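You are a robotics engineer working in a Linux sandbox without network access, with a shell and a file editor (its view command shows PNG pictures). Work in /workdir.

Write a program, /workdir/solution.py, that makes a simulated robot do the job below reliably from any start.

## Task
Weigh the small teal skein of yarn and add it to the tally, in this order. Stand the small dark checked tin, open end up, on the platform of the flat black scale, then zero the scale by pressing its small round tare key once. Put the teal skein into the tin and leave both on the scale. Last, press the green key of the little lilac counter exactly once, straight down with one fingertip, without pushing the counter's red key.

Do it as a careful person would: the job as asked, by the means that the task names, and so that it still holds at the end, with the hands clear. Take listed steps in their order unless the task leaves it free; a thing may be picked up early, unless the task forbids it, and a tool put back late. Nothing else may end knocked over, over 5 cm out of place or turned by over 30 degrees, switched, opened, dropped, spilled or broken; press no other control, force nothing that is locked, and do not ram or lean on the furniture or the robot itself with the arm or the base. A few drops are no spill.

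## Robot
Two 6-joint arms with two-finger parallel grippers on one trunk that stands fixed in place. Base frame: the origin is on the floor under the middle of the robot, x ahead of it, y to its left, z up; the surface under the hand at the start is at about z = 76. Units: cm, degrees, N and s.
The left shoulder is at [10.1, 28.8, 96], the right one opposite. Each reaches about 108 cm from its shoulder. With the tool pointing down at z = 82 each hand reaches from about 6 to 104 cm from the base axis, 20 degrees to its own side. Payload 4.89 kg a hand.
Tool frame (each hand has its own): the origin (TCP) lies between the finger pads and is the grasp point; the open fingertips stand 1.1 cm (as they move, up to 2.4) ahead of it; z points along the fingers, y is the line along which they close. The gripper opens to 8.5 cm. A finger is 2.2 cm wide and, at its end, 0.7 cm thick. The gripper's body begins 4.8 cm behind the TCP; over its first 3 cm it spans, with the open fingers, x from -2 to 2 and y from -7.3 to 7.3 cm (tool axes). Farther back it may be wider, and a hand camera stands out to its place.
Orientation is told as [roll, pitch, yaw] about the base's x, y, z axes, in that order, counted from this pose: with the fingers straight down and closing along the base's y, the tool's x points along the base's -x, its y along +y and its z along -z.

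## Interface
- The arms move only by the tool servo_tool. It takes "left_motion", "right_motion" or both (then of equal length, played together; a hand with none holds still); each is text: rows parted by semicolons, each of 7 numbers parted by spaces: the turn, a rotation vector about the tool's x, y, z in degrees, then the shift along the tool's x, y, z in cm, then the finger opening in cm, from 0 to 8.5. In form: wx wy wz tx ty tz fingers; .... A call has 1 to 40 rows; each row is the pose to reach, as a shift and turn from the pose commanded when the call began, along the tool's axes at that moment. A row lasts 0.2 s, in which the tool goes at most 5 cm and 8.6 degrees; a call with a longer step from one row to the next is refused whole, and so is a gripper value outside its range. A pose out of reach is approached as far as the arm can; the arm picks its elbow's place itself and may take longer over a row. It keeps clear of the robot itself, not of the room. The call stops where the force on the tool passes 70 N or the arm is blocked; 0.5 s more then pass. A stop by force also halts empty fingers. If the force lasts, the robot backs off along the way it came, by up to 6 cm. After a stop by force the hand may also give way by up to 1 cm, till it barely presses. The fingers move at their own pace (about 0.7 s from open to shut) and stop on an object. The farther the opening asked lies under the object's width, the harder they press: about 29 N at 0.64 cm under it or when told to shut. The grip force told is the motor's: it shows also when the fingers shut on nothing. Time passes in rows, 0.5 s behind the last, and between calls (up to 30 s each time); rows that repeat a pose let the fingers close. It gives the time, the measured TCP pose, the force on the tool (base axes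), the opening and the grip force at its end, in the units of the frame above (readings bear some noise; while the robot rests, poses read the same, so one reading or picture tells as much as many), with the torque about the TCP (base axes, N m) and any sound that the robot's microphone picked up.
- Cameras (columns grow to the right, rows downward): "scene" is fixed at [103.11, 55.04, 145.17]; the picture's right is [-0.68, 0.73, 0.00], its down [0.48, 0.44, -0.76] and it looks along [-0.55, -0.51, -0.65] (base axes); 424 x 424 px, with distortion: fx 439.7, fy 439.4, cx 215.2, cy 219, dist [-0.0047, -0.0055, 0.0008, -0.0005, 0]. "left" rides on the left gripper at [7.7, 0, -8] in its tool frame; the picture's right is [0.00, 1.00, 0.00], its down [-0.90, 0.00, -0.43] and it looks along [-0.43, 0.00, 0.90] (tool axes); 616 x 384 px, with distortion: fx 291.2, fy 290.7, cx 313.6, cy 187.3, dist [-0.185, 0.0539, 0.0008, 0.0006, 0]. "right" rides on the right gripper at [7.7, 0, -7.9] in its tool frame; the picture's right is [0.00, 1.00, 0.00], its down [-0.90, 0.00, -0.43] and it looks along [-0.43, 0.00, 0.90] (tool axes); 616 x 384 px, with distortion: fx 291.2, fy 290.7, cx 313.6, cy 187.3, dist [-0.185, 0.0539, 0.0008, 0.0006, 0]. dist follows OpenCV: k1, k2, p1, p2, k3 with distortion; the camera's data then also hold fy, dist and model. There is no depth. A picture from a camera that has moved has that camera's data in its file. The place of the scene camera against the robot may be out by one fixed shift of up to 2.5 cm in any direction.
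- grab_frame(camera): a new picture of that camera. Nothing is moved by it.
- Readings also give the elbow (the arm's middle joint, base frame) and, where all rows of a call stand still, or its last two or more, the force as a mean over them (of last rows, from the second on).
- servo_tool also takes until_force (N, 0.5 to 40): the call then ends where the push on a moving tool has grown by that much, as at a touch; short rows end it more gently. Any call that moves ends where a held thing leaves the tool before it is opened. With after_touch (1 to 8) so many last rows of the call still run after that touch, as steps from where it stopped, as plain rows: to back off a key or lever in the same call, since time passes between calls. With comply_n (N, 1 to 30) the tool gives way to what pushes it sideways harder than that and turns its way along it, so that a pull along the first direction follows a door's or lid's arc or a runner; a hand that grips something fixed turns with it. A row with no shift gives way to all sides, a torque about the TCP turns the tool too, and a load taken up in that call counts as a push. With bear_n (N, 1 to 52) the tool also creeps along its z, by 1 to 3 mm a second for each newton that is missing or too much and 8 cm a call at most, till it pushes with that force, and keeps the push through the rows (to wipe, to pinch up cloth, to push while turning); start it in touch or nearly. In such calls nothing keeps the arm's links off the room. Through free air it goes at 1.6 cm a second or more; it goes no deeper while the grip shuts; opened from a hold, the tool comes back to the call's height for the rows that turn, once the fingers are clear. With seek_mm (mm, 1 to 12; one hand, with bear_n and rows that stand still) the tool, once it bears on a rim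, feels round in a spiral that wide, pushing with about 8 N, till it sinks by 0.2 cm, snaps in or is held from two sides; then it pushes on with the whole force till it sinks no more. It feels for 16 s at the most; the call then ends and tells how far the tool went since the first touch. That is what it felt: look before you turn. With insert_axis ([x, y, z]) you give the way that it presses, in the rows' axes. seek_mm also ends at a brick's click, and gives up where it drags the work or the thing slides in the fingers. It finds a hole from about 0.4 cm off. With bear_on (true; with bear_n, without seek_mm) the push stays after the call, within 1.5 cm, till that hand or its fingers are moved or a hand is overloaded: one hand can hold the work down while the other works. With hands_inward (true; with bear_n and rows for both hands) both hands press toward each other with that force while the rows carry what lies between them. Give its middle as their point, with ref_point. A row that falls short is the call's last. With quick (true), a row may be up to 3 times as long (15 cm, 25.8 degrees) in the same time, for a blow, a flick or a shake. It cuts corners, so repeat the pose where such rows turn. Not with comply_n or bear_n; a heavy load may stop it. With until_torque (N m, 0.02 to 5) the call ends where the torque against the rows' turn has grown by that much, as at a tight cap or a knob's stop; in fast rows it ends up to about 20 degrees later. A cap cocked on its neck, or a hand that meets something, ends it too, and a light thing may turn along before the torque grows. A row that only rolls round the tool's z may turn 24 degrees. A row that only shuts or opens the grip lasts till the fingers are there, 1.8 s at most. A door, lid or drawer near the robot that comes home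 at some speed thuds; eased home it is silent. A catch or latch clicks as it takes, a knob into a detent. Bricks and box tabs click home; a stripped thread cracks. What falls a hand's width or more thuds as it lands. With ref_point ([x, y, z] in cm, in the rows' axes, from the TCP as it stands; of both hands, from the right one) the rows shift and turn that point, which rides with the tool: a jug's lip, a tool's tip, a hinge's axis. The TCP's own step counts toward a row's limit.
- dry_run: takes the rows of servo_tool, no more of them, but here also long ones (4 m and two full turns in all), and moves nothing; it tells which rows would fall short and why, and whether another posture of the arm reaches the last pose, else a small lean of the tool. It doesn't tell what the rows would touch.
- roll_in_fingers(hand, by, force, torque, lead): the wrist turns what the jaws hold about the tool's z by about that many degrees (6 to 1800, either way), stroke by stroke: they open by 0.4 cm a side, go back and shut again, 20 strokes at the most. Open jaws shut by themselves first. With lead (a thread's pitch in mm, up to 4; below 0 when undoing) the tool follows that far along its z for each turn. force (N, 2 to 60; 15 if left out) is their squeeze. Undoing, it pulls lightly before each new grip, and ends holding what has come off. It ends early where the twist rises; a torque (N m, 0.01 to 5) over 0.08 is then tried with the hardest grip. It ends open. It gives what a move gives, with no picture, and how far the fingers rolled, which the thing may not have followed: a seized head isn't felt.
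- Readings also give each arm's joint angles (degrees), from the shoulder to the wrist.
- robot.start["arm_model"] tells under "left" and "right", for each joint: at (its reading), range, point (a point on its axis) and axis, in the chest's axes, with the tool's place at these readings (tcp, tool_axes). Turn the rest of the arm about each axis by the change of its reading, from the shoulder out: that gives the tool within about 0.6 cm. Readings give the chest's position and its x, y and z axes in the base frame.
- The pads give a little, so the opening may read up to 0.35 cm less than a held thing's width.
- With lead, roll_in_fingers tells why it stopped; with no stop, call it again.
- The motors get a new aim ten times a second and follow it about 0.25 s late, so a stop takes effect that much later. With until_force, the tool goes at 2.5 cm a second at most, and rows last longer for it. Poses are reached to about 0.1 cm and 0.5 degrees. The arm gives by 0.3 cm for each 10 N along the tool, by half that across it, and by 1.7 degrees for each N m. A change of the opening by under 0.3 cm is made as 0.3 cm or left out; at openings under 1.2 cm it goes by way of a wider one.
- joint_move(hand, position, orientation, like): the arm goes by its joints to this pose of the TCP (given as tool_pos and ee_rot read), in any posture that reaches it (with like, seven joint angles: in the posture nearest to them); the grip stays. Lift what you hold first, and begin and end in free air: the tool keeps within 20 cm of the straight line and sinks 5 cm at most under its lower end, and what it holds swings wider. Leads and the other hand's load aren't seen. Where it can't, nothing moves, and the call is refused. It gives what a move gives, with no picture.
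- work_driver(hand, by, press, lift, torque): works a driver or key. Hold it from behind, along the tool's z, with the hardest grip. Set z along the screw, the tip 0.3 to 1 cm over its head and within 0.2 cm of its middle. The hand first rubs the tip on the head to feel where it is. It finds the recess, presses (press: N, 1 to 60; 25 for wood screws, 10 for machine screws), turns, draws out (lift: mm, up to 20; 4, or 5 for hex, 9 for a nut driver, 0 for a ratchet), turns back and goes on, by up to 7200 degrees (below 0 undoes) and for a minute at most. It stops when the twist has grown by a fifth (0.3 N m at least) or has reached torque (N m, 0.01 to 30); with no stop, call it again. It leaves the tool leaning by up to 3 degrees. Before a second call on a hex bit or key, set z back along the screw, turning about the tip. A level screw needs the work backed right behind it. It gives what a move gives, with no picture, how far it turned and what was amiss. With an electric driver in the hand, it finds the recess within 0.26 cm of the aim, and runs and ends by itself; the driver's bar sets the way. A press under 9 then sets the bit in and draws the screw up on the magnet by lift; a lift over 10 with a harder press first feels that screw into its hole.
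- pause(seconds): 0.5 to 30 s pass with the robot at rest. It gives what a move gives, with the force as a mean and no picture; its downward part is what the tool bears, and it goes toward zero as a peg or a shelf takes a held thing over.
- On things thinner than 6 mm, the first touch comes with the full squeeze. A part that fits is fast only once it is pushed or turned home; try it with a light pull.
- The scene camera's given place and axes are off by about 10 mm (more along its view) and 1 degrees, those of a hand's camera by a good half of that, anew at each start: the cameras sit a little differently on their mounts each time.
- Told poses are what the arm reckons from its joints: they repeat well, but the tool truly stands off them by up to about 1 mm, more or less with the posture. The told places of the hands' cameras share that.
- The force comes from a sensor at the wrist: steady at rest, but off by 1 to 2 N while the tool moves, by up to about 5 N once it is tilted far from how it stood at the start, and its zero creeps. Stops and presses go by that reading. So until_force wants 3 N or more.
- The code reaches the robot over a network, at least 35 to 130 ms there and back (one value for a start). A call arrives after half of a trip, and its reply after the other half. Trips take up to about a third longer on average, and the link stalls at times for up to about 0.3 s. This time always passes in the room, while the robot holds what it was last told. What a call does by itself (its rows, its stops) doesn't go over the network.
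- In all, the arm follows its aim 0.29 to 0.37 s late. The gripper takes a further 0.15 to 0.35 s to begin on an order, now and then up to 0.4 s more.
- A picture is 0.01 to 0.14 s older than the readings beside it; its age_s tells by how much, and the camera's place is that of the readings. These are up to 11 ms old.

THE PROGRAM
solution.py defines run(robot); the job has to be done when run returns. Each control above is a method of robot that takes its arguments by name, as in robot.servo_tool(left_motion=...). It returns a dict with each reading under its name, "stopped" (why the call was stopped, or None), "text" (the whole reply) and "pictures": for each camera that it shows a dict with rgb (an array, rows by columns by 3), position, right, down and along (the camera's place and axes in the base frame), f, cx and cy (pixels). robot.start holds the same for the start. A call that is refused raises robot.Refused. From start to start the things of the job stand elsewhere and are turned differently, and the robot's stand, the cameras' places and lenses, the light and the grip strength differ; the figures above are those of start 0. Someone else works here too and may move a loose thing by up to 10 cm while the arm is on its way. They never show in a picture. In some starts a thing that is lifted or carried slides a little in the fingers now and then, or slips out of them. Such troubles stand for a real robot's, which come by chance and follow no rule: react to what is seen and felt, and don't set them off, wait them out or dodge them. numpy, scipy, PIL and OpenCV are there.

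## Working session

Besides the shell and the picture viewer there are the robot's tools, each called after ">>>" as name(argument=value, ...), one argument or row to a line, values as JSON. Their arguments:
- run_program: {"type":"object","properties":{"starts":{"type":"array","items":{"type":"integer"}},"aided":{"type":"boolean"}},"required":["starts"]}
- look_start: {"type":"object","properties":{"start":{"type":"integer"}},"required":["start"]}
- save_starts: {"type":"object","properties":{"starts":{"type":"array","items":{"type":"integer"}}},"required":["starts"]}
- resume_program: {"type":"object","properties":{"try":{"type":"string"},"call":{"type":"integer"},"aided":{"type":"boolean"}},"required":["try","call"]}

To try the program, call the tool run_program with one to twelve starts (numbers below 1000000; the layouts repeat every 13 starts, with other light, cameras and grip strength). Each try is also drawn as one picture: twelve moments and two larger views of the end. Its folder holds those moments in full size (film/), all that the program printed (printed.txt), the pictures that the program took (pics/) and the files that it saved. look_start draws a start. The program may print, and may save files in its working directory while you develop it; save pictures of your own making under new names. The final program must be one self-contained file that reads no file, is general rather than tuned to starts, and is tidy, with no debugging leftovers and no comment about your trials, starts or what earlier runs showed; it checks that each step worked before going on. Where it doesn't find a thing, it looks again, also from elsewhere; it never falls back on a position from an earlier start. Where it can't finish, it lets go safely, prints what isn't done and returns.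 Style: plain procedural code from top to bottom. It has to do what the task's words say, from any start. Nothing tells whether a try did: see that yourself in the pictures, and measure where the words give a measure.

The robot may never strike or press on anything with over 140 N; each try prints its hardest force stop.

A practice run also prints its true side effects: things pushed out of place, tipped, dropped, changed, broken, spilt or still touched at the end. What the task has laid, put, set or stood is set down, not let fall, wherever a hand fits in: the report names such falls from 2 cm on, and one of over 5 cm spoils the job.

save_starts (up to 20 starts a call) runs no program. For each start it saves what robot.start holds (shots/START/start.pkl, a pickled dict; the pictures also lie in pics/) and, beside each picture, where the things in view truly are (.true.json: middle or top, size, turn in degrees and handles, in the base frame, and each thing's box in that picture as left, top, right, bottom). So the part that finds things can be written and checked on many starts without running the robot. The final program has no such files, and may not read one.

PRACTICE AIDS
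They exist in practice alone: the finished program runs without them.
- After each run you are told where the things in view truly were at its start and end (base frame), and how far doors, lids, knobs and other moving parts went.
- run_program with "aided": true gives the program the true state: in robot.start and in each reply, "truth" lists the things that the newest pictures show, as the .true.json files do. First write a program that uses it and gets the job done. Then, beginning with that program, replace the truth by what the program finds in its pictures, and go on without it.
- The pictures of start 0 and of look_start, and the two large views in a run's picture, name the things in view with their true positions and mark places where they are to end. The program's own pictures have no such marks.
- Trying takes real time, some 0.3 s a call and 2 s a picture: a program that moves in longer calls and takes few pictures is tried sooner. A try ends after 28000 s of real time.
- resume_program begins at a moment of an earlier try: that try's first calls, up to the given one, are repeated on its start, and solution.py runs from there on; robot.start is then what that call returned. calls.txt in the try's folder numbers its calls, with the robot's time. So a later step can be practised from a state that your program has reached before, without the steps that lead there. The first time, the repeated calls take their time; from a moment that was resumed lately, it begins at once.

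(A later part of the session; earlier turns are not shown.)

```bash
cd /workdir; cat > z.py <<'E'
import pickle,numpy as np,cv2,json
from PIL import Image
def crop(i,c,name,m=8,S=380):
    s=pickle.load(open(f'shots/{i}/start.pkl','rb'))
    for t in json.load(open(f'shots/{i}/pics/000_{c}.true.json'))['things']:
        if t['name']==name and 'box' in t:
            l,u,r,b=t['box'];cx=(l+r)//2;cy=(u+b)//2;h=max(r-l,b-u)//2+m
            im=cv2.getRectSubPix(s['pictures'][c]['rgb'],(2*h,2*h),(cx,cy))
            return cv2.resize(im,(S,S),interpolation=cv2.INTER_CUBIC)
rows=[[crop(9,'right','yarn scale tare button',12),crop(6,'scene','yarn scale tare button',10),crop(6,'scene','row counter'),crop(1,'left','row counter')],
[crop(9,'left','pin tin'),crop(13,'scene','pin tin'),crop(13,'scene','mini skein'),crop(13,'right','mini skein')]]
Image.fromarray(np.vstack([np.hstack(r) for r in rows])).save('v/z.png')
E
python3 z.py
```

```text
(no output)
```

View /workdir/v/z.png

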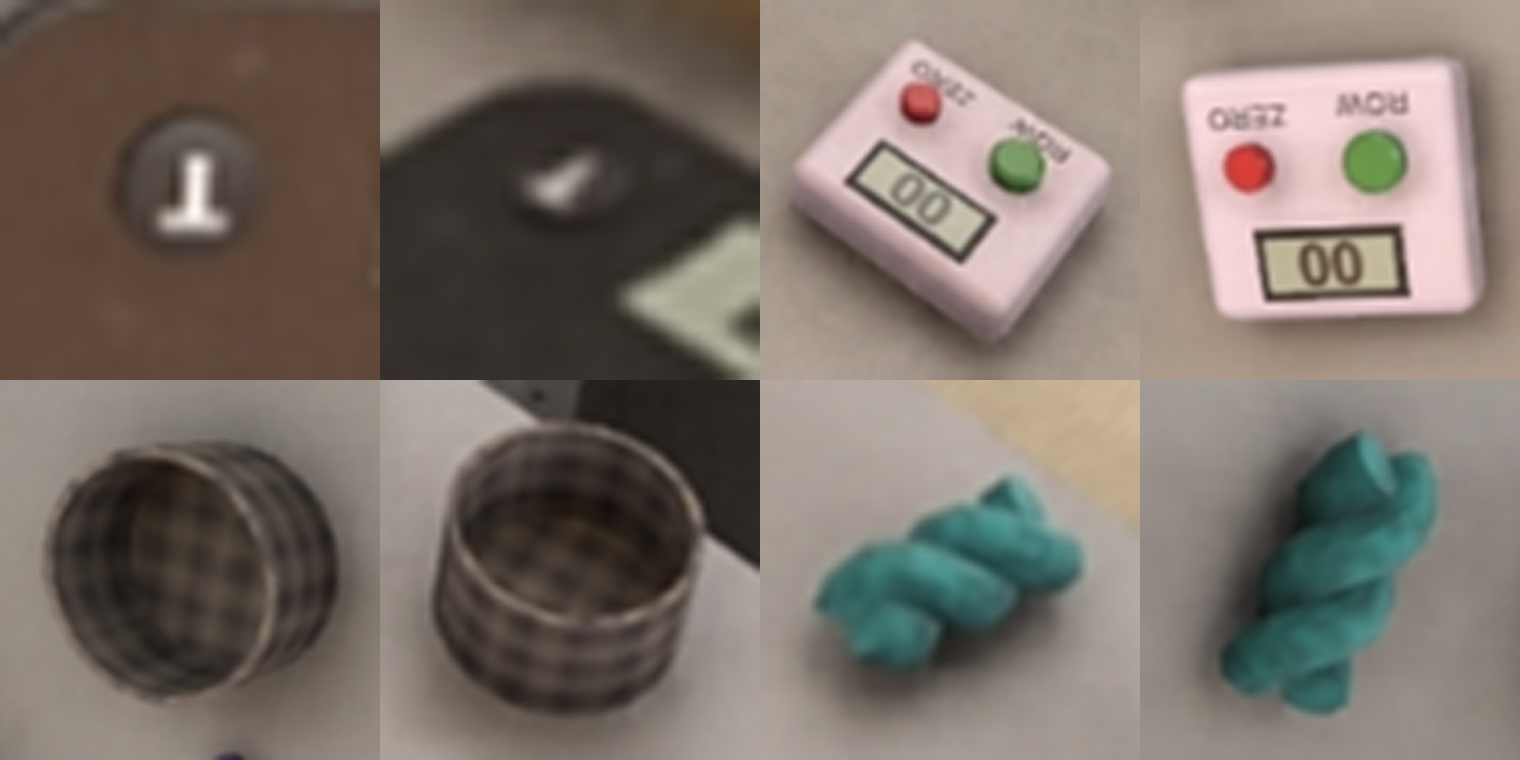

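```bash
cd /workdir; cat > base.py <<'E'
import pickle, time
import numpy as np, cv2
from scipy.spatial.transform import Rotation as Rot
DOWN=np.diag([-1.,1.,-1.])
now={}; grip={'left':8.5,'right':8.5}; LOG=[]
def ori(yaw=0,pitch=0,roll=0): return Rot.from_euler('xyz',[roll,pitch,yaw],degrees=True).as_matrix()@DOWN
def pose(h):
    r=now[h+'_ee_rot']; return np.array(now[h+'_tool_pos'],float),ori(r[2],r[1],r[0])
def move(robot,h,p=None,R=None,w=None,step=3.5,hold=0,extra=(),**kw):
    p0,R0=pose(h); p=p0 if p is None else np.array(p,float); R=R0 if R is None else R
    if w is not None: grip[h]=w
    t=R0.T@(p-p0); v=Rot.from_matrix(R0.T@R).as_rotvec(degrees=True)
    n=int(max(1,np.ceil(np.linalg.norm(t)/step),np.ceil(np.linalg.norm(v)/7)))
    rows=[[*(v*k/n),*(t*k/n),grip[h]] for k in range(1,n+1)]
    rows+=[rows[-1]]*hold
    rows+=[[*v,*(t+R0.T@np.array(e)),grip[h]] for e in extra]
    r=robot.servo_tool(**{h+'_motion':';'.join(' '.join('%.3f'%x for x in row) for row in rows)},**kw)
    now.update(r)
    print(h,'to',p.round(2),'at',r[h+'_tool_pos'],r[h+'_ee_rot'],'F',r[h+'_force'],'w',r[h+'_gripper_width'],r[h+'_gripper_force'],'stop',r['stopped'],r.get('sound'),'t',r['clock'])
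    return r
def snap(robot,h,tag):
    r=robot.grab_frame(camera=h)
    LOG.append(dict(tag=tag,hand=h,pic=dict(r['pictures'][h]),truth=r.get('truth'),read={k:v for k,v in now.items() if k not in('pictures','truth','arm_model')}))
    pickle.dump(LOG,open('log.pkl','wb'))
    upd(r)
    return r
T={}
def upd(r):
    tr=r.get('truth')
    if isinstance(tr,dict): tr=tr.get('things')
    for t in tr or []: T[t['name']+('_top' if 'top' in t else '')]=t
E
cat > e1.py <<'E'
def run(robot):
    now.update(robot.start); upd(robot.start)
    print(type(robot.start['truth']),[m for m in dir(robot) if not m.startswith('_')])
    p,_=pose('left'); r=move(robot,'left',[p[0],p[1],115]); print(r['text']); print(r.keys(),type(r['pictures']),list(r['pictures']))
    move(robot,'left',[45,42,115])
    h='right'
    move(robot,h,[50,2,112]); r=snap(robot,h,'survey'); print(r['text'],r.keys())
    t=np.array(T['pin tin']['centre'])
    move(robot,h,[t[0],t[1],94]); snap(robot,h,'tin_hi')
    t=np.array(T['pin tin']['centre'])
    move(robot,h,[t[0],t[1],85]); snap(robot,h,'tin_lo')
    t=np.array(T['pin tin']['centre'])
    move(robot,h,[t[0],t[1],83])
    move(robot,h,[t[0],t[1],78.8],step=.5,until_force=5); snap(robot,h,'tin_around')
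    r=move(robot,h,w=6.9); print(r['text'])
    move(robot,h,[t[0],t[1],83.5]); snap(robot,h,'tin_held'); print(T['pin tin'])
    g=np.array(T['yarn scale pan_top']['top'])
    move(robot,h,[g[0],g[1],83.5],step=2.5); snap(robot,h,'tin_held2'); print(T['pin tin'])
    r=move(robot,h,[g[0],g[1],80],step=.25,until_force=3); print(r['text'])
    move(robot,h,w=8.5)
    move(robot,h,[g[0],g[1],88]); snap(robot,h,'tin_on'); print(T['pin tin'])
    k=np.array(T['yarn scale tare button']['handles'][0])
    move(robot,h,[k[0],k[1]+4,90]); snap(robot,h,'tare_before')
    move(robot,h,[k[0],k[1],83],w=0,hold=4); snap(robot,h,'tare_over')
    move(robot,h,[k[0],k[1],81])
    for z in np.arange(80.8,79.5,-.1):
        r=move(robot,h,pose(h)[0]-[0,0,.1],hold=2)
        if r[h+'_force'][2]>12: break
    print(r['text'])
    move(robot,h,[k[0],k[1],84]);move(robot,h,[k[0],k[1]+4,90],w=8.5); snap(robot,h,'tare_after')
    snap(robot,'scene','s')
    s=np.array(T['mini skein']['centre']); yaw=(T['mini skein']['yaw']+70)%180-70
    move(robot,h,[s[0],s[1],92],ori(yaw),w=6); snap(robot,h,'sk_hi')
    s=np.array(T['mini skein']['centre']); yaw=(T['mini skein']['yaw']+70)%180-70
    move(robot,h,[s[0],s[1],84],ori(yaw)); snap(robot,h,'sk_lo')
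    move(robot,h,[s[0],s[1],78.9],step=.5,until_force=5)
    move(robot,h,w=2.2); snap(robot,h,'sk_grip')
    move(robot,h,[s[0],s[1],86.5]); snap(robot,h,'sk_held'); print(T['mini skein'])
    t=np.array(T['pin tin']['centre'])
    move(robot,h,[t[0],t[1],86.5],ori(0),step=2.5); snap(robot,h,'sk_over'); print(T['mini skein'],T['pin tin'])
    move(robot,h,[t[0],t[1],80.7],step=.25,until_force=4); snap(robot,h,'sk_in'); print(T['mini skein'],T['pin tin'])
    move(robot,h,w=now[h+'_gripper_width']+.9)
    move(robot,h,[t[0],t[1],90],step=1.5); move(robot,h,w=8.5); snap(robot,h,'sk_done'); print(T['mini skein'],T['pin tin'])
    move(robot,h,[50,-25,108])
    h='left'
    snap(robot,'scene','s')
    k=np.array(T['count key']['handles'][0])
    move(robot,h,[k[0],k[1]-4.6,112]); move(robot,h,[k[0],k[1]-4.6,90]); snap(robot,h,'cnt_before')
    move(robot,h,[k[0],k[1]-4.6,80.6]); snap(robot,h,'cnt_over')
    for z in range(16):
        r=move(robot,h,pose(h)[0]-[0,0,.1],hold=2)
        if r[h+'_force'][2]>12: break
    snap(robot,h,'cnt_on');snap(robot,'scene','s')
    move(robot,h,[k[0],k[1]-4.6,90]); snap(robot,h,'cnt_after')
    move(robot,h,[k[0],k[1]-4.6,105])
E
cat base.py e1.py > solution.py
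```

```text
(no output)
```

>>> run_program(
  starts=[0],
  aided=true,
)

```text
start 0: the program ran to its end; ended at 111 s after 87 calls; force stops 0; side effects: none; picture: runs/002_start0/film.png
truly, at the start (base frame, cm): pin tin middle [53.9, 21.1, 78.2], turned 11.0 degrees; yarn scale pan top [76.8, -3.9, 77.8], turned -90.0 degrees; yarn scale tare button middle [66.4, -9.4, 77.9], slid to -0.0 (shut 0.0, open 0.2); mini skein middle [54.3, 8.7, 77.6], turned -13.0 degrees; pin tin top [53.9, 21.1, 76.4], turned 11.0 degrees; count key middle [72.2, 29.9, 78.6], slid to -0.0 (shut 0.0, open 0.3); zero key middle [72.2, 26.1, 78.6], slid to -0.0 (shut 0.0, open 0.3); knitting mill crank middle [63.0, 45.8, 93.7], turned to 0.0 degrees (shut 0.0, open 360.0); needle ring middle [63.0, 62.0, 100.0], turned to 0.0 degrees (shut 0.0, open 360.0); yarn guide middle [48.7, 59.2, 96.4], slid to -0.0 (shut 0.0, open 1.2); yarn ball middle [57.0, 40.0, 79.9], turned -145.0 degrees; winder core middle [55.5, -25.5, 79.2], turned to 0.0 degrees (shut 0.0, open 360.0); ball winder crank middle [49.4, -36.0, 83.2], turned to 0.0 degrees (shut 0.0, open 360.0); row counter middle [73.3, 28.1, 77.1], turned -90.0 degrees; yarn scale middle [75.0, -3.9, 76.9], turned -90.0 degrees; back shaft knob middle [91.8, 58.8, 90.6], slid to -0.0 (shut 0.0, open 3.5)
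truly, at the end (base frame, cm): pin tin middle [76.8, -3.8, 80.0], turned 11.0 degrees; yarn scale tare button middle [66.4, -9.4, 77.9], slid to -0.0 (shut 0.0, open 0.2); mini skein middle [61.7, 12.5, 77.6], turned -8.0 degrees; count key middle [72.2, 29.9, 78.6], slid to -0.0 (shut 0.0, open 0.3); zero key middle [72.2, 26.1, 78.6], slid to -0.0 (shut 0.0, open 0.3); knitting mill crank middle [63.0, 45.8, 93.7], turned to 0.0 degrees (shut 0.0, open 360.0); ball winder crank middle [49.4, -36.0, 83.2], turned to 0.0 degrees (shut 0.0, open 360.0); row counter middle [73.3, 28.1, 77.1], turned -90.0 degrees; winder core middle [55.5, -25.5, 79.2], turned to 0.0 degrees (shut 0.0, open 360.0); crochet hook middle [75.3, 16.1, 76.5], turned -80.0 degrees; yarn ball middle [57.0, 40.0, 79.9], turned -145.0 degrees; yarn scale middle [75.0, -3.9, 76.9], turned -90.0 degrees; back shaft knob middle [91.8, 58.8, 90.6], slid to -0.0 (shut 0.0, open 3.5); front shaft knob middle [95.2, 57.4, 90.6], slid to -0.0 (shut 0.0, open 3.5)
truly, parts that move: yarn scale tare button slides from 0 (shut) to 2 (open) mm: -0 at the start, -0 to 2 on the way, -0 at the end; count key slides from 0 (shut) to 3 (open) mm: -0 at the start, -0 to 3 on the way, -0 at the end; zero key slides from 0 (shut) to 3 (open) mm: -0 at the start, -0 to -0 on the way, -0 at the end; knitting mill crank turns from 0 (shut) to 360 (open) degrees: 0 at the start, 0 to 0 on the way, 0 at the end; needle ring turns from 0 (shut) to 360 (open) degrees: 0 at the start, 0 to 0 on the way, 0 at the end; yarn guide slides from 0 (shut) to 12 (open) mm: -0 at the start, -0 to -0 on the way, -0 at the end; winder core turns from 0 (shut) to 360 (open) degrees: 0 at the start, 0 to 0 on the way, 0 at the end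; ball winder crank turns from 0 (shut) to 360 (open) degrees: 0 at the start, 0 to 0 on the way, 0 at the end
 0.0, -0.1] F [0.0, 0.8, -0.3] w 8.53 0.0 stop None None t 80.5
left to [72.2 25.3 90. ] at [72.29, 25.27, 90.04] [0.0, 0.0, -0.1] F [-0.3, 0.6, 0.5] w 8.53 0.2 stop None None t 83.5
left to [72.2 25.3 80.6] at [72.15, 25.28, 80.56] [0.0, 0.0, -0.1] F [0.1, 0.5, -0.1] w 8.53 0.1 stop None None t 85.0
left to [72.15 25.28 80.46] at [72.16, 25.26, 80.43] [0.0, 0.0, -0.1] F [-0.2, 0.1, 0.3] w 8.53 0.0 stop None None t 86.5
left to [72.16 25.26 80.33] at [72.16, 25.27, 80.34] [0.0, 0.0, -0.1] F [-0.5, 0.2, 0.4] w 8.53 0.0 stop None None t 87.8
left to [72.16 25.27 80.24] at [72.17, 25.28, 80.23] [0.0, 0.0, -0.1] F [-0.5, 0.1, 0.5] w 8.53 0.1 stop None None t 89.2
left to [72.17 25.28 80.13] at [72.18, 25.28, 80.14] [0.0, 0.0, -0.1] F [0.1, 0.3, 0.7] w 8.53 0.1 stop None None t 90.5
left to [72.18 25.28 80.04] at [72.19, 25.28, 80.04] [0.0, 0.0, -0.1] F [0.1, 0.7, 0.3] w 8.53 0.0 stop None None t 91.9
left to [72.19 25.28 79.94] at [72.16, 25.27, 79.97] [0.1, 0.0, -0.1] F [-0.1, 0.5, 1.5] w 8.53 0.0 stop None None t 93.2
left to [72.16 25.27 79.87] at [72.16, 25.25, 79.92] [0.1, 0.0, -0.1] F [0.0, 0.2, 1.7] w 8.53 0.0 stop None None t 94.6
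left to [72.16 25.25 79.82] at [72.17, 25.28, 79.88] [0.2, 0.0, -0.1] F [-0.3, 0.2, 2.2] w 8.53 0.1 stop None None t 95.9
left to [72.17 25.28 79.78] at [72.18, 25.26, 79.75] [0.2, 0.0, -0.1] F [-0.3, 0.0, 3.1] w 8.53 0.2 stop None None t 97.3
left to [72.18 25.26 79.65] at [72.18, 25.25, 79.68] [0.3, 0.0, -0.1] F [-0.8, 0.4, 3.8] w 8.53 0.1 stop None None t 98.6
left to [72.18 25.25 79.58] at [72.18, 25.28, 79.65] [0.4, 0.0, 0.0] F [-1.0, 0.4, 4.7] w 8.55 0.5 stop None None t 100.0
left to [72.18 25.28 79.55] at [72.17, 25.37, 79.58] [0.6, -0.1, 0.0] F [-1.3, 1.2, 6.6] w 8.55 0.3 stop None None t 101.3
left to [72.17 25.37 79.48] at [72.17, 25.37, 79.58] [0.6, -0.1, 0.0] F [-1.3, 1.4, 6.7] w 8.55 0.3 stop None None t 102.7
left to [72.17 25.37 79.48] at [72.17, 25.37, 79.54] [0.9, -0.1, 0.0] F [-2.3, 2.5, 9.3] w 8.55 1.0 stop None None t 104.0
left to [72.17 25.37 79.44] at [72.2, 25.38, 79.51] [1.0, -0.1, 0.1] F [-3.1, 3.2, 11.6] w 8.61 1.1 stop None None t 105.4
left to [72.2  25.38 79.41] at [72.2, 25.43, 79.47] [1.2, -0.1, 0.1] F [-4.0, 4.1, 13.4] w 8.61 0.9 stop None None t 106.7
left to [72.2 25.3 90. ] at [72.18, 25.36, 89.5] [0.0, 0.0, -0.1] F [-0.4, 0.8, -0.6] w 8.53 0.1 stop None None t 108.5
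left to [ 72.2  25.3 105. ] at [72.21, 25.3, 104.96] [0.0, 0.0, -0.1] F [-0.1, 0.2, -0.3] w 8.53 0.1 stop None None t 110.6
```

```bash
cd /workdir; ls runs/002_start0 runs/002_start0/*/ | head -60 | tr '\n' ' '; grep -v "^left_\|^chest\|elbow\|joint" runs/002_start0/printed.txt | cut -c1-260 | head -90
```

```text
runs/002_start0: calls.txt film film.png log.pkl pics printed.txt solution.py  runs/002_start0/film/: 00_0s.png 01_12s.png 02_25s.png 03_37s.png 04_47s.png 05_57s.png 06_63s.png 07_73s.png 08_84s.png 09_95s.png 10_105s.png 11_111s.png  runs/002_start0/pics/: 000_left.json 000_left.png 000_right.json 000_right.png 000_scene.json 000_scene.png 004_right.json 004_right.png 007_right.json 007_right.png 009_right.json 009_right.png 013_right.json 013_right.png 016_right.json 016_right.png 019_right.json 019_right.png 024_right.json 024_right.png 026_right.json 026_right.png 028_right.json 028_right.png 049_right.json 049_right.png 050_scene.json 050_scene.png 052_right.json 052_right.png 054_right.json 054_right.png 058_right.json 058_right.png 060_right.json 060_right.png <class 'list'> ['Refused', 'start']
left to [ 58.29  43.99 115.  ] at [58.26, 44.02, 115.02] [0.0, 0.0, -0.1] F [0.0, 0.2, -0.6] w 8.53 0.1 stop None None t 1.2
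clock: 1.2
right_tool_pos: [53.54, -16.57, 109.42]
right_ee_rot: [0.0, 0.1, 0.0]
right_force: [0.1, 0.2, -0.2]
right_torque: [-0.03, 0.01, 0.0]
right_gripper_width: 8.53
right_gripper_force: 0.0
left to [ 45.  42. 115.] at [45.03, 42.0, 114.98] [0.0, -0.1, 0.0] F [0.3, 0.2, 0.0] w 8.53 0.0 stop None None t 2.7
right to [ 50.   2. 112.] at [50.05, 2.06, 112.01] [-0.1, 0.1, 0.0] F [0.5, 0.4, 0.0] w 8.53 0.0 stop None None t 4.7
taken dict_keys(['stopped', 'text', 'taken', 'truth', 'pictures'])
right to [53.9 21.1 94. ] at [53.87, 21.1, 94.01] [-0.1, 0.1, 0.0] F [-0.2, 0.2, 0.5] w 8.53 0.2 stop None None t 7.1
right to [53.9 21.1 85. ] at [53.85, 21.07, 85.05] [0.0, 0.1, 0.0] F [0.2, -0.1, 0.9] w 8.53 0.1 stop None None t 8.6
right to [53.9 21.1 83. ] at [53.95, 21.14, 83.01] [0.0, 0.1, 0.0] F [0.0, 0.2, 0.5] w 8.53 0.0 stop None None t 9.6
right to [53.9 21.1 78.8] at [53.93, 21.13, 78.78] [0.0, 0.1, 0.0] F [0.0, 0.3, 0.8] w 8.53 0.0 stop None None t 12.2
right to [53.93 21.13 78.78] at [53.92, 21.13, 78.79] [0.0, 0.0, 0.0] F [0.1, 0.3, 0.6] w 7.57 22.9 stop None None t 13.8
clock: 13.8
right_tool_pos: [53.92, 21.13, 78.79]
right_ee_rot: [0.0, 0.0, 0.0]
right_force: [0.1, 0.3, 0.6]
right_mean force: [0.0, 0.09, 0.89]
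right_torque: [-0.03, 0.01, 0.01]
right_gripper_width: 7.57
right_gripper_force: 22.9
right to [53.9 21.1 83.5] at [53.88, 21.1, 83.49] [0.0, 0.1, 0.0] F [-0.4, 0.7, -0.3] w 7.57 22.4 stop None None t 14.9
{'name': 'pin tin', 'centre': [53.9, 21.2, 83.0], 'size': [7.6, 7.6, 4.5], 'yaw': 11.0, 'tilt': 0, 'foot_top_z': [80.7, 85.2]}
right to [76.8 -3.9 83.5] at [76.82, -3.95, 83.48] [0.1, 0.1, 0.0] F [0.3, -0.1, -0.5] w 7.57 22.0 stop None None t 18.6
{'name': 'pin tin', 'centre': [76.8, -3.9, 82.9], 'size': [7.6, 7.6, 4.5], 'yaw': 11.0, 'tilt': 0, 'foot_top_z': [80.7, 85.2]}
right to [76.8 -3.9 80. ] at [76.83, -3.85, 80.59] [0.0, 0.0, 0.0] F [-0.1, 0.1, 1.0] w 7.57 22.3 stop stopped in row 14 (right hand): the force on the tool changed by as much as was asked; the commanded pose now lies on the row's line, as far along as the too
clock: 22.2
right_tool_pos: [76.83, -3.85, 80.59]
right_ee_rot: [0.0, 0.0, 0.0]
right_force: [-0.1, 0.1, 1.0]
right_torque: [-0.01, -0.02, 0.01]
right_gripper_width: 7.57
right_gripper_force: 22.3
stopped in row 14 (right hand): the force on the tool changed by as much as was asked; the commanded pose now lies on the row's line, as far along as the tool got
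right to [76.83 -3.85 80.59] at [76.82, -3.85, 80.59] [0.0, 0.0, 0.0] F [0.2, 0.1, 0.5] w 8.53 0.1 stop None None t 23.5
right to [76.8 -3.9 88. ] at [76.78, -3.97, 87.97] [0.0, 0.0, 0.0] F [-0.2, 0.5, 0.3] w 8.53 0.0 stop None None t 24.9
{'name': 'pin tin', 'centre': [76.8, -3.8, 80.0], 'size': [7.6, 7.6, 4.5], 'yaw': 11.0, 'tilt': 0, 'foot_top_z': [77.8, 82.3]}
right to [66.4 -5.4 90. ] at [66.41, -5.39, 90.05] [0.1, -0.1, 0.0] F [0.3, 0.0, 0.3] w 8.53 0.1 stop None None t 26.5
right to [66.4 -9.4 83. ] at [66.43, -9.4, 82.98] [0.1, 0.2, 0.0] F [0.1, 0.4, 0.5] w 0.0 23.2 stop None None t 28.8
right to [66.4 -9.4 81. ] at [66.42, -9.4, 81.04] [0.0, 0.2, 0.0] F [0.1, 0.5, 0.5] w 0.0 23.0 stop None None t 29.8
right to [66.42 -9.4  80.94] at [66.42, -9.41, 80.92] [0.1, 0.2, 0.0] F [0.0, 0.4, 0.7] w 0.0 23.2 stop None None t 31.2
right to [66.42 -9.41 80.82] at [66.41, -9.41, 80.8] [0.1, 0.2, 0.0] F [-0.1, 0.0, 0.8] w 0.0 23.6 stop None None t 32.5
right to [66.41 -9.41 80.7 ] at [66.41, -9.4, 80.7] [0.1, 0.2, 0.0] F [-0.1, 0.7, 0.6] w 0.0 23.5 stop None None t 33.9
right to [66.41 -9.4  80.6 ] at [66.39, -9.4, 80.59] [0.1, 0.2, 0.0] F [0.6, 0.6, 0.8] w 0.0 23.4 stop None None t 35.2
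right to [66.39 -9.4  80.49] at [66.41, -9.38, 80.49] [0.1, 0.2, 0.0] F [0.0, 0.5, 0.9] w 0.0 23.9 stop None None t 36.6
right to [66.41 -9.38 80.39] at [66.41, -9.41, 80.41] [0.1, 0.2, 0.0] F [0.0, 0.5, 0.7] w 0.0 23.6 stop None None t 38.0
right to [66.41 -9.41 80.31] at [66.41, -9.4, 80.36] [0.1, 0.2, 0.0] F [0.2, 0.3, 1.6] w 0.0 19.2 stop None None t 39.3
right to [66.41 -9.4  80.26] at [66.41, -9.4, 80.31] [0.1, 0.2, 0.0] F [0.0, -0.1, 2.4] w 0.0 19.1 stop None None t 40.7
right to [66.41 -9.4  80.21] at [66.41, -9.41, 80.2] [0.1, 0.2, 0.0] F [-0.6, 0.1, 3.3] w 0.0 18.9 stop None None t 42.0
right to [66.41 -9.41 80.1 ] at [66.41, -9.41, 80.15] [0.1, 0.2, 0.0] F [-1.2, -0.1, 4.8] w 0.0 19.2 stop None None t 43.4
right to [66.41 -9.41 80.05] at [66.41, -9.41, 80.15] [0.1, 0.2, 0.0] F [-1.1, 0.0, 5.7] w 0.0 19.5 stop None None t 44.7
right to [66.41 -9.41 80.05] at [66.41, -9.41, 80.15] [0.1, 0.2, 0.0] F [-1.9, -0.4, 8.0] w 0.0 18.9 stop None None t 46.1
right to [66.41 -9.41 80.05] at [66.39, -9.42, 80.15] [0.0, 0.2, 0.0] F [-2.5, -0.6, 10.0] w 0.0 18.6 stop None None t 47.4
clock: 47.4
right_tool_pos: [66.39, -9.42, 80.15]
right_ee_rot: [0.0, 0.2, 0.0]
right_force: [-2.5, -0.6, 10.0]
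right_mean force: [-2.49, -0.46, 9.93]
right_torque: [-0.07, 0.0, 0.01]
right_gripper_width: 0.0
right_gripper_force: 18.6
right to [66.4 -9.4 84. ] at [66.4, -9.4, 83.56] [0.1, 0.2, 0.0] F [0.6, 0.1, -0.5] w 0.0 23.4 stop None None t 48.6
right to [66.4 -5.4 90. ] at [66.4, -5.36, 89.98] [0.0, 0.1, 0.0] F [-0.6, 0.2, 0.1] w 8.47 0.0 stop None None t 49.9
right to [54.3  8.7 92. ] at [54.29, 8.67, 92.01] [-0.1, -0.1, -13.0] F [-0.3, 0.1, 0.2] w 6.0 0.0 stop None None t 52.1
right to [54.3  8.7 84. ] at [54.28, 8.69, 83.98] [-0.1, 0.0, -12.9] F [0.1, 0.8, 0.3] w 6.0 0.2 stop None None t 53.5
right to [54.3  8.7 78.9] at [54.31, 8.77, 78.95] [-0.1, 0.0, -12.9] F [0.0, 0.2, 0.4] w 6.0 0.1 stop None None t 56.6
right to [54.31  8.77 78.95] at [54.3, 8.77, 78.95] [-0.1, 0.0, -12.9] F [-0.1, 0.1, 0.8] w 2.2 0.2 stop None None t 58.1
right to [54.3  8.7 86.5] at [54.26, 8.63, 86.47] [0.0, 0.0, -12.9] F [-0.1, 0.0, 0.2] w 2.2 0.2 stop None None t 59.6
{'name': 'mini skein', 'centre': [61.7, 12.5, 77.6], 'size': [6.8, 3.4, 3.3], 'yaw': -8.0, 'tilt': 0, 'foot_top_z': [76.0, 79.3]}
right to [76.8 -3.8 86.5] at [76.8, -3.82, 86.46] [0.1, 0.3, -0.1] F [-0.5, 0.1, -0.1] w 2.2 0.1 stop None None t 62.6
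{'name': 'mini skein', 'centre': [61.7, 12.5, 77.6], 'size': [6.8, 3.4, 3.3], 'yaw': -8.0, 'tilt': 0, 'foot_top_z': [76.0, 79.3]} {'name': 'pin tin', 'centre': [76.8, -3.8, 80.0], 'size': [7.6, 7.6, 4.5], 'yaw': 11.0, 'tilt': 0, 'foot_top_z': [77.8, 82.3]}
right to [76.8 -3.8 80.7] at [76.87, -3.77, 80.7] [0.1, 0.3, -0.1] F [0.0, -0.1, 0.5] w 2.2 0.0 stop None None t 68.3
{'name': 'mini skein', 'centre': [61.7, 12.5, 77.6], 'size': [6.8, 3.4, 3.3], 'yaw': -8.0, 'tilt': 0, 'foot_top_z': [76.0, 79.3]} {'name': 'pin tin', 'centre': [76.8, -3.8, 80.0], 'size': [7.6, 7.6, 4.5], 'yaw': 11.0, 'tilt': 0, 'foot_top_z': [77.8, 82.3]}
right to [76.87 -3.77 80.7 ] at [76.87, -3.77, 80.7] [0.1, 0.3, -0.1] F [0.4, 0.1, 0.7] w 3.07 0.0 stop None None t 69.6
right to [76.8 -3.8 90. ] at [76.78, -3.82, 90.02] [0.1, 0.1, -0.1] F [-0.3, 0.4, -0.6] w 3.07 0.1 stop None None t 71.7
right to [76.78 -3.82 90.02] at [76.79, -3.82, 90.01] [0.1, 0.1, -0.1] F [-0.3, 0.5, -0.7] w 8.53 0.0 stop None None t 73.5
{'name': 'mini skein', 'centre': [61.7, 12.5, 77.6], 'size': [6.8, 3.4, 3.3], 'yaw': -8.0, 'tilt': 0, 'foot_top_z': [76.0, 79.3]} {'name': 'pin tin', 'centre': [76.8, -3.8, 80.0], 'size': [7.6, 7.6, 4.5], 'yaw': 11.0, 'tilt': 0, 'foot_top_z': [77.8, 82.3]}
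right to [ 50. -25. 108.] at [49.9, -25.03, 107.96] [0.2, 0.0, -0.1] F [-0.1, 0.5, 0.3] w 8.53 0.0 stop None None t 76.7
left to [ 72.2  25.3 112. ] at [72.2, 25.37, 112.03] [0.0, 0.0, -0.1] F [0.0, 0.8, -0.3] w 8.53 0.0 stop None None t 80.5
left to [72.2 25.3 90. ] at [72.29, 25.27, 90.04] [0.0, 0.0, -0.1] F [-0.3, 0.6, 0.5] w 8.53 0.2 stop None None t 83.5
left to [72.2 25.3 80.6] at [72.15, 25.28, 80.56] [0.0, 0.0, -0.1] F [0.1, 0.5, -0.1] w 8.53 0.1 stop None None t 85.0
left to [72.15 25.28 80.46] at [72.16, 25.26, 80.43] [0.0, 0.0, -0.1] F [-0.2, 0.1, 0.3] w 8.53 0.0 stop None None t 86.5
left to [72.16 25.26 80.33] at [72.16, 25.27, 80.34] [0.0, 0.0, -0.1] F [-0.5, 0.2, 0.4] w 8.53 0.0 stop None None t 87.8
left to [72.16 25.27 80.24] at [72.17, 25.28, 80.23] [0.0, 0.0, -0.1] F [-0.5, 0.1, 0.5] w 8.53 0.1 stop None None t 89.2
left to [72.17 25.28 80.13] at [72.18, 25.28, 80.14] [0.0, 0.0, -0.1] F [0.1, 0.3, 0.7] w 8.53 0.1 stop None None t 90.5
left to [72.18 25.28 80.04] at [72.19, 25.28, 80.04] [0.0, 0.0, -0.1] F [0.1, 0.7, 0.3] w 8.53 0.0 stop None None t 91.9
```

View /workdir/runs/002_start0/film.png

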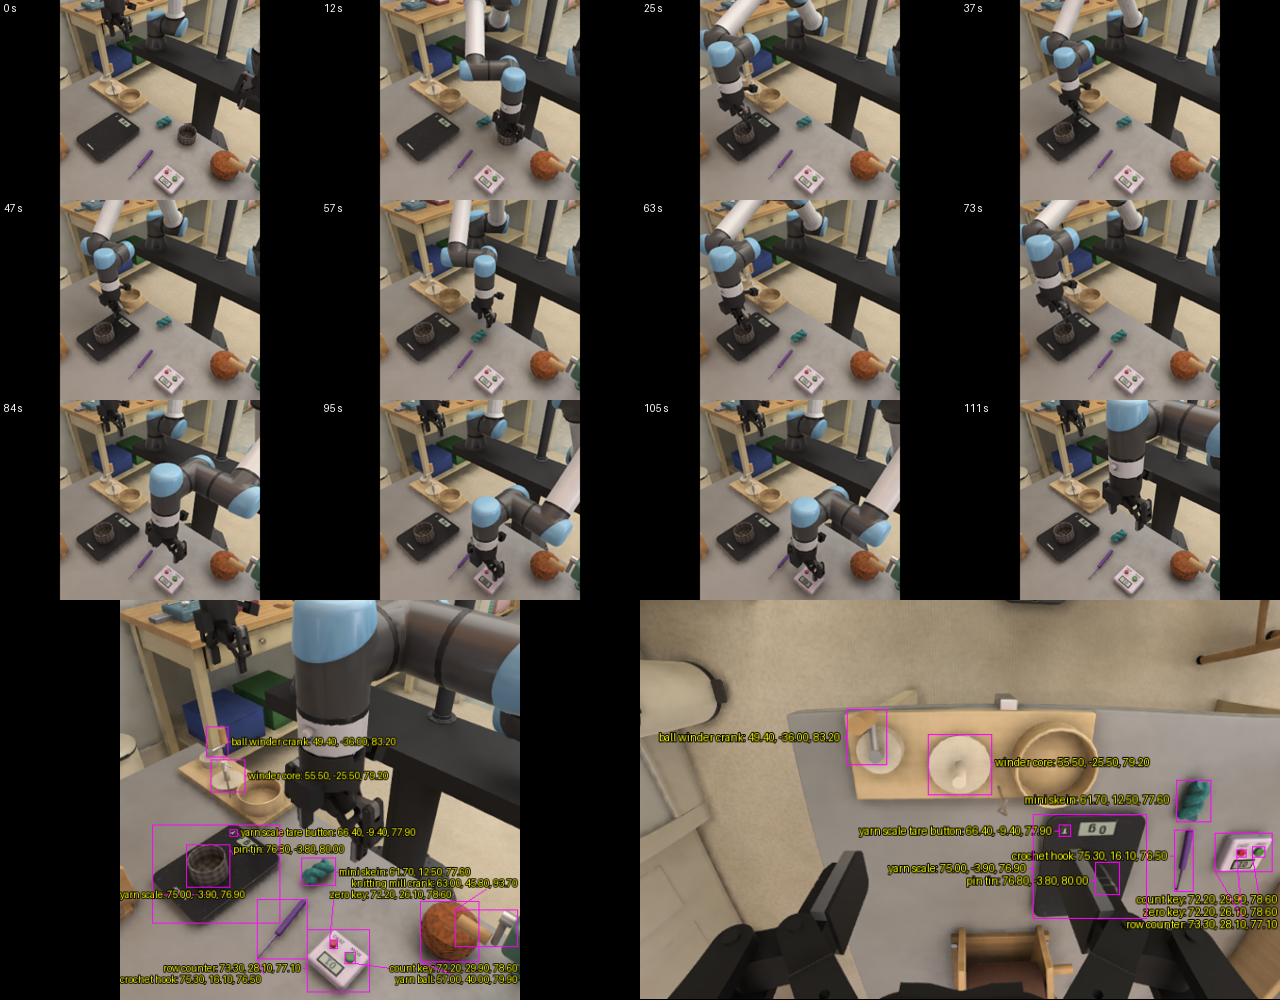

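```bash
cd /workdir; cat > vlog.py <<'E'
import pickle,sys,numpy as np,cv2
from PIL import Image
L=pickle.load(open(sys.argv[1]+'/log.pkl','rb'))
tags=sys.argv[2].split(',') if len(sys.argv)>2 else None
sc=float(sys.argv[3]) if len(sys.argv)>3 else .66
ims=[]
for i,e in enumerate(L):
    if tags and tags!=['all'] and e['tag'] not in tags and str(i) not in tags: continue
    im=e['pic']['rgb']
    if im.shape[0]!=384: im=np.pad(cv2.resize(im,(384,384)),((0,0),(0,232),(0,0)))
    im=cv2.resize(im,None,fx=sc,fy=sc,interpolation=cv2.INTER_AREA); cv2.putText(im,f"{i} {e['tag']}",(5,18),0,.6,(255,0,0),2); ims.append(im)
n=max(1,int(1860/ims[0].shape[1])); n=min(n,len(ims))
while len(ims)%n: ims.append(0*ims[0])
Image.fromarray(np.vstack([np.hstack(ims[i:i+n]) for i in range(0,len(ims),n)])).save('v/log.png')
E
python3 vlog.py runs/002_start0 survey,tin_hi,tin_lo,tin_around,tin_held,tin_held2,tin_on,tare_before,tare_over,tare_after,sk_hi,sk_lo,sk_over,cnt_before,cnt_on,cnt_after; ls runs/002_start0/pics | wc -l; head -8 runs/002_start0/calls.txt | cut -c1-200; grep -n "dict_keys" runs/002_start0/printed.txt
```

```text
54
1 1.2 s servo_tool
2 2.7 s servo_tool
3 4.7 s servo_tool
4 4.8 s grab_frame
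5 7.1 s servo_tool
6 7.2 s grab_frame
7 8.6 s servo_tool
8 8.6 s grab_frame
23:dict_keys(['stopped', 'text', 'clock', 'left_tool_pos', 'left_ee_rot', 'left_force', 'left_torque', 'left_gripper_width', 'left_gripper_force', 'left_joint angles', 'left_elbow', 'right_tool_pos', 'right_ee_rot', 'right_force', 'right_torque', 'right_gripper_width', 'right_gripper_force', 'right_joint angles', 'right_elbow', "left joints allow a turn about the tool's z of", 'chest position', 'chest axes', 'truth', 'pictures']) <class 'dict'> []
26:taken dict_keys(['stopped', 'text', 'taken', 'truth', 'pictures'])
```

View /workdir/v/log.png

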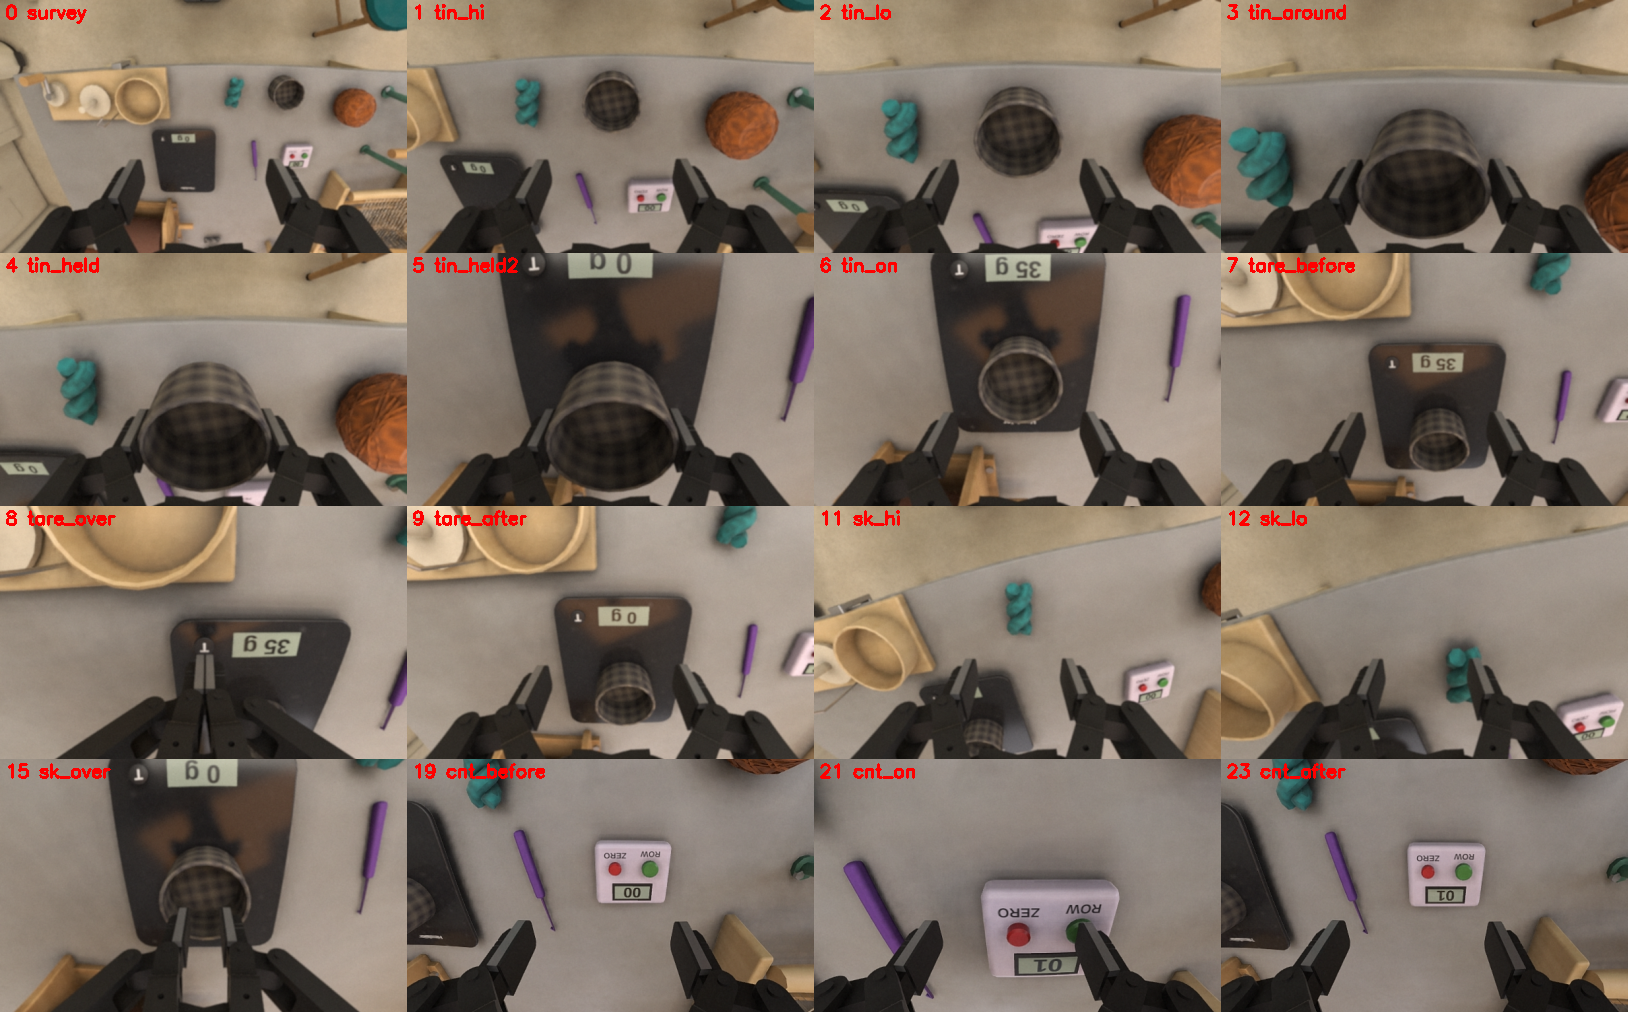

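```bash
cd /workdir; cat > e2.py <<'E'
VIEWS=[([52,4,112],0,0,0),([60,-2,104],75,0,0),([60,12,104],-75,0,0),([64,4,102],0,20,0),([56,0,100],0,0,18),([56,10,100],0,0,-18)]
def chase(robot,h,name,z,w,tag):
    last=None
    for i in range(5):
        s=np.array(T[name]['centre']); yaw=(T[name]['yaw']+70)%180-70 if name=='mini skein' else 0
        if last is not None and np.linalg.norm(s-last)<.15: return s,yaw
        move(robot,h,[s[0],s[1],z+8],ori(yaw),w=w); snap(robot,h,tag+'_hi')
        move(robot,h,[s[0],s[1],z],ori(yaw),w=w); snap(robot,h,tag+'_lo'); upd(robot.grab_frame(camera='scene'))
        last=s
def run(robot):
    now.update(robot.start); upd(robot.start)
    for h in('left','right'):
        p,_=pose(h); move(robot,h,[p[0],p[1],115])
    for h,o,y in(('left','right',-35),('right','left',40)):
        move(robot,o,[45,y,115],ori())
        for p,a,b,c in VIEWS:
            move(robot,h,p,ori(a,b,c),hold=1); snap(robot,h,'cal')
        if h=='left':
            k=np.array(T['count key']['handles'][0])
            for z in(92,85):
                move(robot,h,[k[0],k[1]-4.6,z],ori()); snap(robot,h,'cnt')
        move(robot,h,[52,10,115],ori())
    t,_=chase(robot,h,'pin tin',85,8.5,'tin')
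    move(robot,h,[t[0],t[1],83])
    move(robot,h,[t[0],t[1],78.8],step=.5,until_force=5)
    r=move(robot,h,w=6.9); snap(robot,h,'tin_grip')
    move(robot,h,[t[0],t[1],83.5]); snap(robot,h,'tin_held'); print('##',T['pin tin'])
    g=np.array(T['yarn scale pan_top']['top'])
    move(robot,h,[g[0],g[1],83.5],step=2.5); snap(robot,h,'tin_held2'); print('##',T['pin tin'])
    r=move(robot,h,[g[0],g[1],80],step=.25,until_force=3)
    move(robot,h,w=8.5)
    move(robot,h,[g[0],g[1],88]); snap(robot,h,'tin_on'); print('##',T['pin tin'])
    move(robot,h,[g[0]-2,g[1],92]); snap(robot,h,'tin_on')
    k=np.array(T['yarn scale tare button']['handles'][0])
    move(robot,h,[k[0],k[1],88]); snap(robot,h,'tare_before')
    move(robot,h,[k[0],k[1],82],w=0,hold=4)
    r=move(robot,h,[k[0],k[1],79.5],step=.12,until_force=5,after_touch=2,extra=[[0,0,1],[0,0,2]]); print('##',r['stopped'],r['text'].split('chest axes')[-1])
    move(robot,h,[k[0],k[1],88]); move(robot,h,w=8.5); snap(robot,h,'tare_after')
    s,yaw=chase(robot,h,'mini skein',84,6,'sk')
    move(robot,h,[s[0],s[1],82],ori(yaw))
    move(robot,h,[s[0],s[1],78.9],step=.5,until_force=5)
    move(robot,h,w=2.0); snap(robot,h,'sk_grip'); print('##',now[h+'_gripper_width'],now[h+'_gripper_force'],pose(h)[0],T['mini skein'])
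    move(robot,h,[s[0],s[1],86.5]); snap(robot,h,'sk_held'); print('##',pose(h)[0],T['mini skein'])
    t=np.array(T['pin tin']['centre'])
    move(robot,h,[t[0],t[1],86.5],ori(0),step=2.5); snap(robot,h,'sk_over'); print('##',pose(h)[0],T['mini skein'],T['pin tin'])
    r=move(robot,h,[t[0],t[1],80.7],step=.25,until_force=4); snap(robot,h,'sk_in'); print('##',pose(h)[0],r[h+'_force'],T['mini skein'],T['pin tin'])
    move(robot,h,w=now[h+'_gripper_width']+.9); snap(robot,h,'sk_open')
    move(robot,h,[t[0],t[1],90],step=1.5); move(robot,h,[t[0]-2,t[1],92],w=8.5,hold=3); snap(robot,h,'sk_done'); print('##',T['mini skein'],T['pin tin'])
E
cat base.py e2.py > solution.py; sed -i "s/^    print(h,'to'/    (lambda *a: open('moves.txt','a').write(' '.join(map(str,a))+'\\\\n'))(h,'to'/" solution.py; grep -n moves.txt solution.py
```

```text
19:    (lambda *a: open('moves.txt','a').write(' '.join(map(str,a))+'\n'))(h,'to',p.round(2),'at',r[h+'_tool_pos'],r[h+'_ee_rot'],'F',r[h+'_force'],'w',r[h+'_gripper_width'],r[h+'_gripper_force'],'stop',r['stopped'],r.get('sound'),'t',r['clock'])
```

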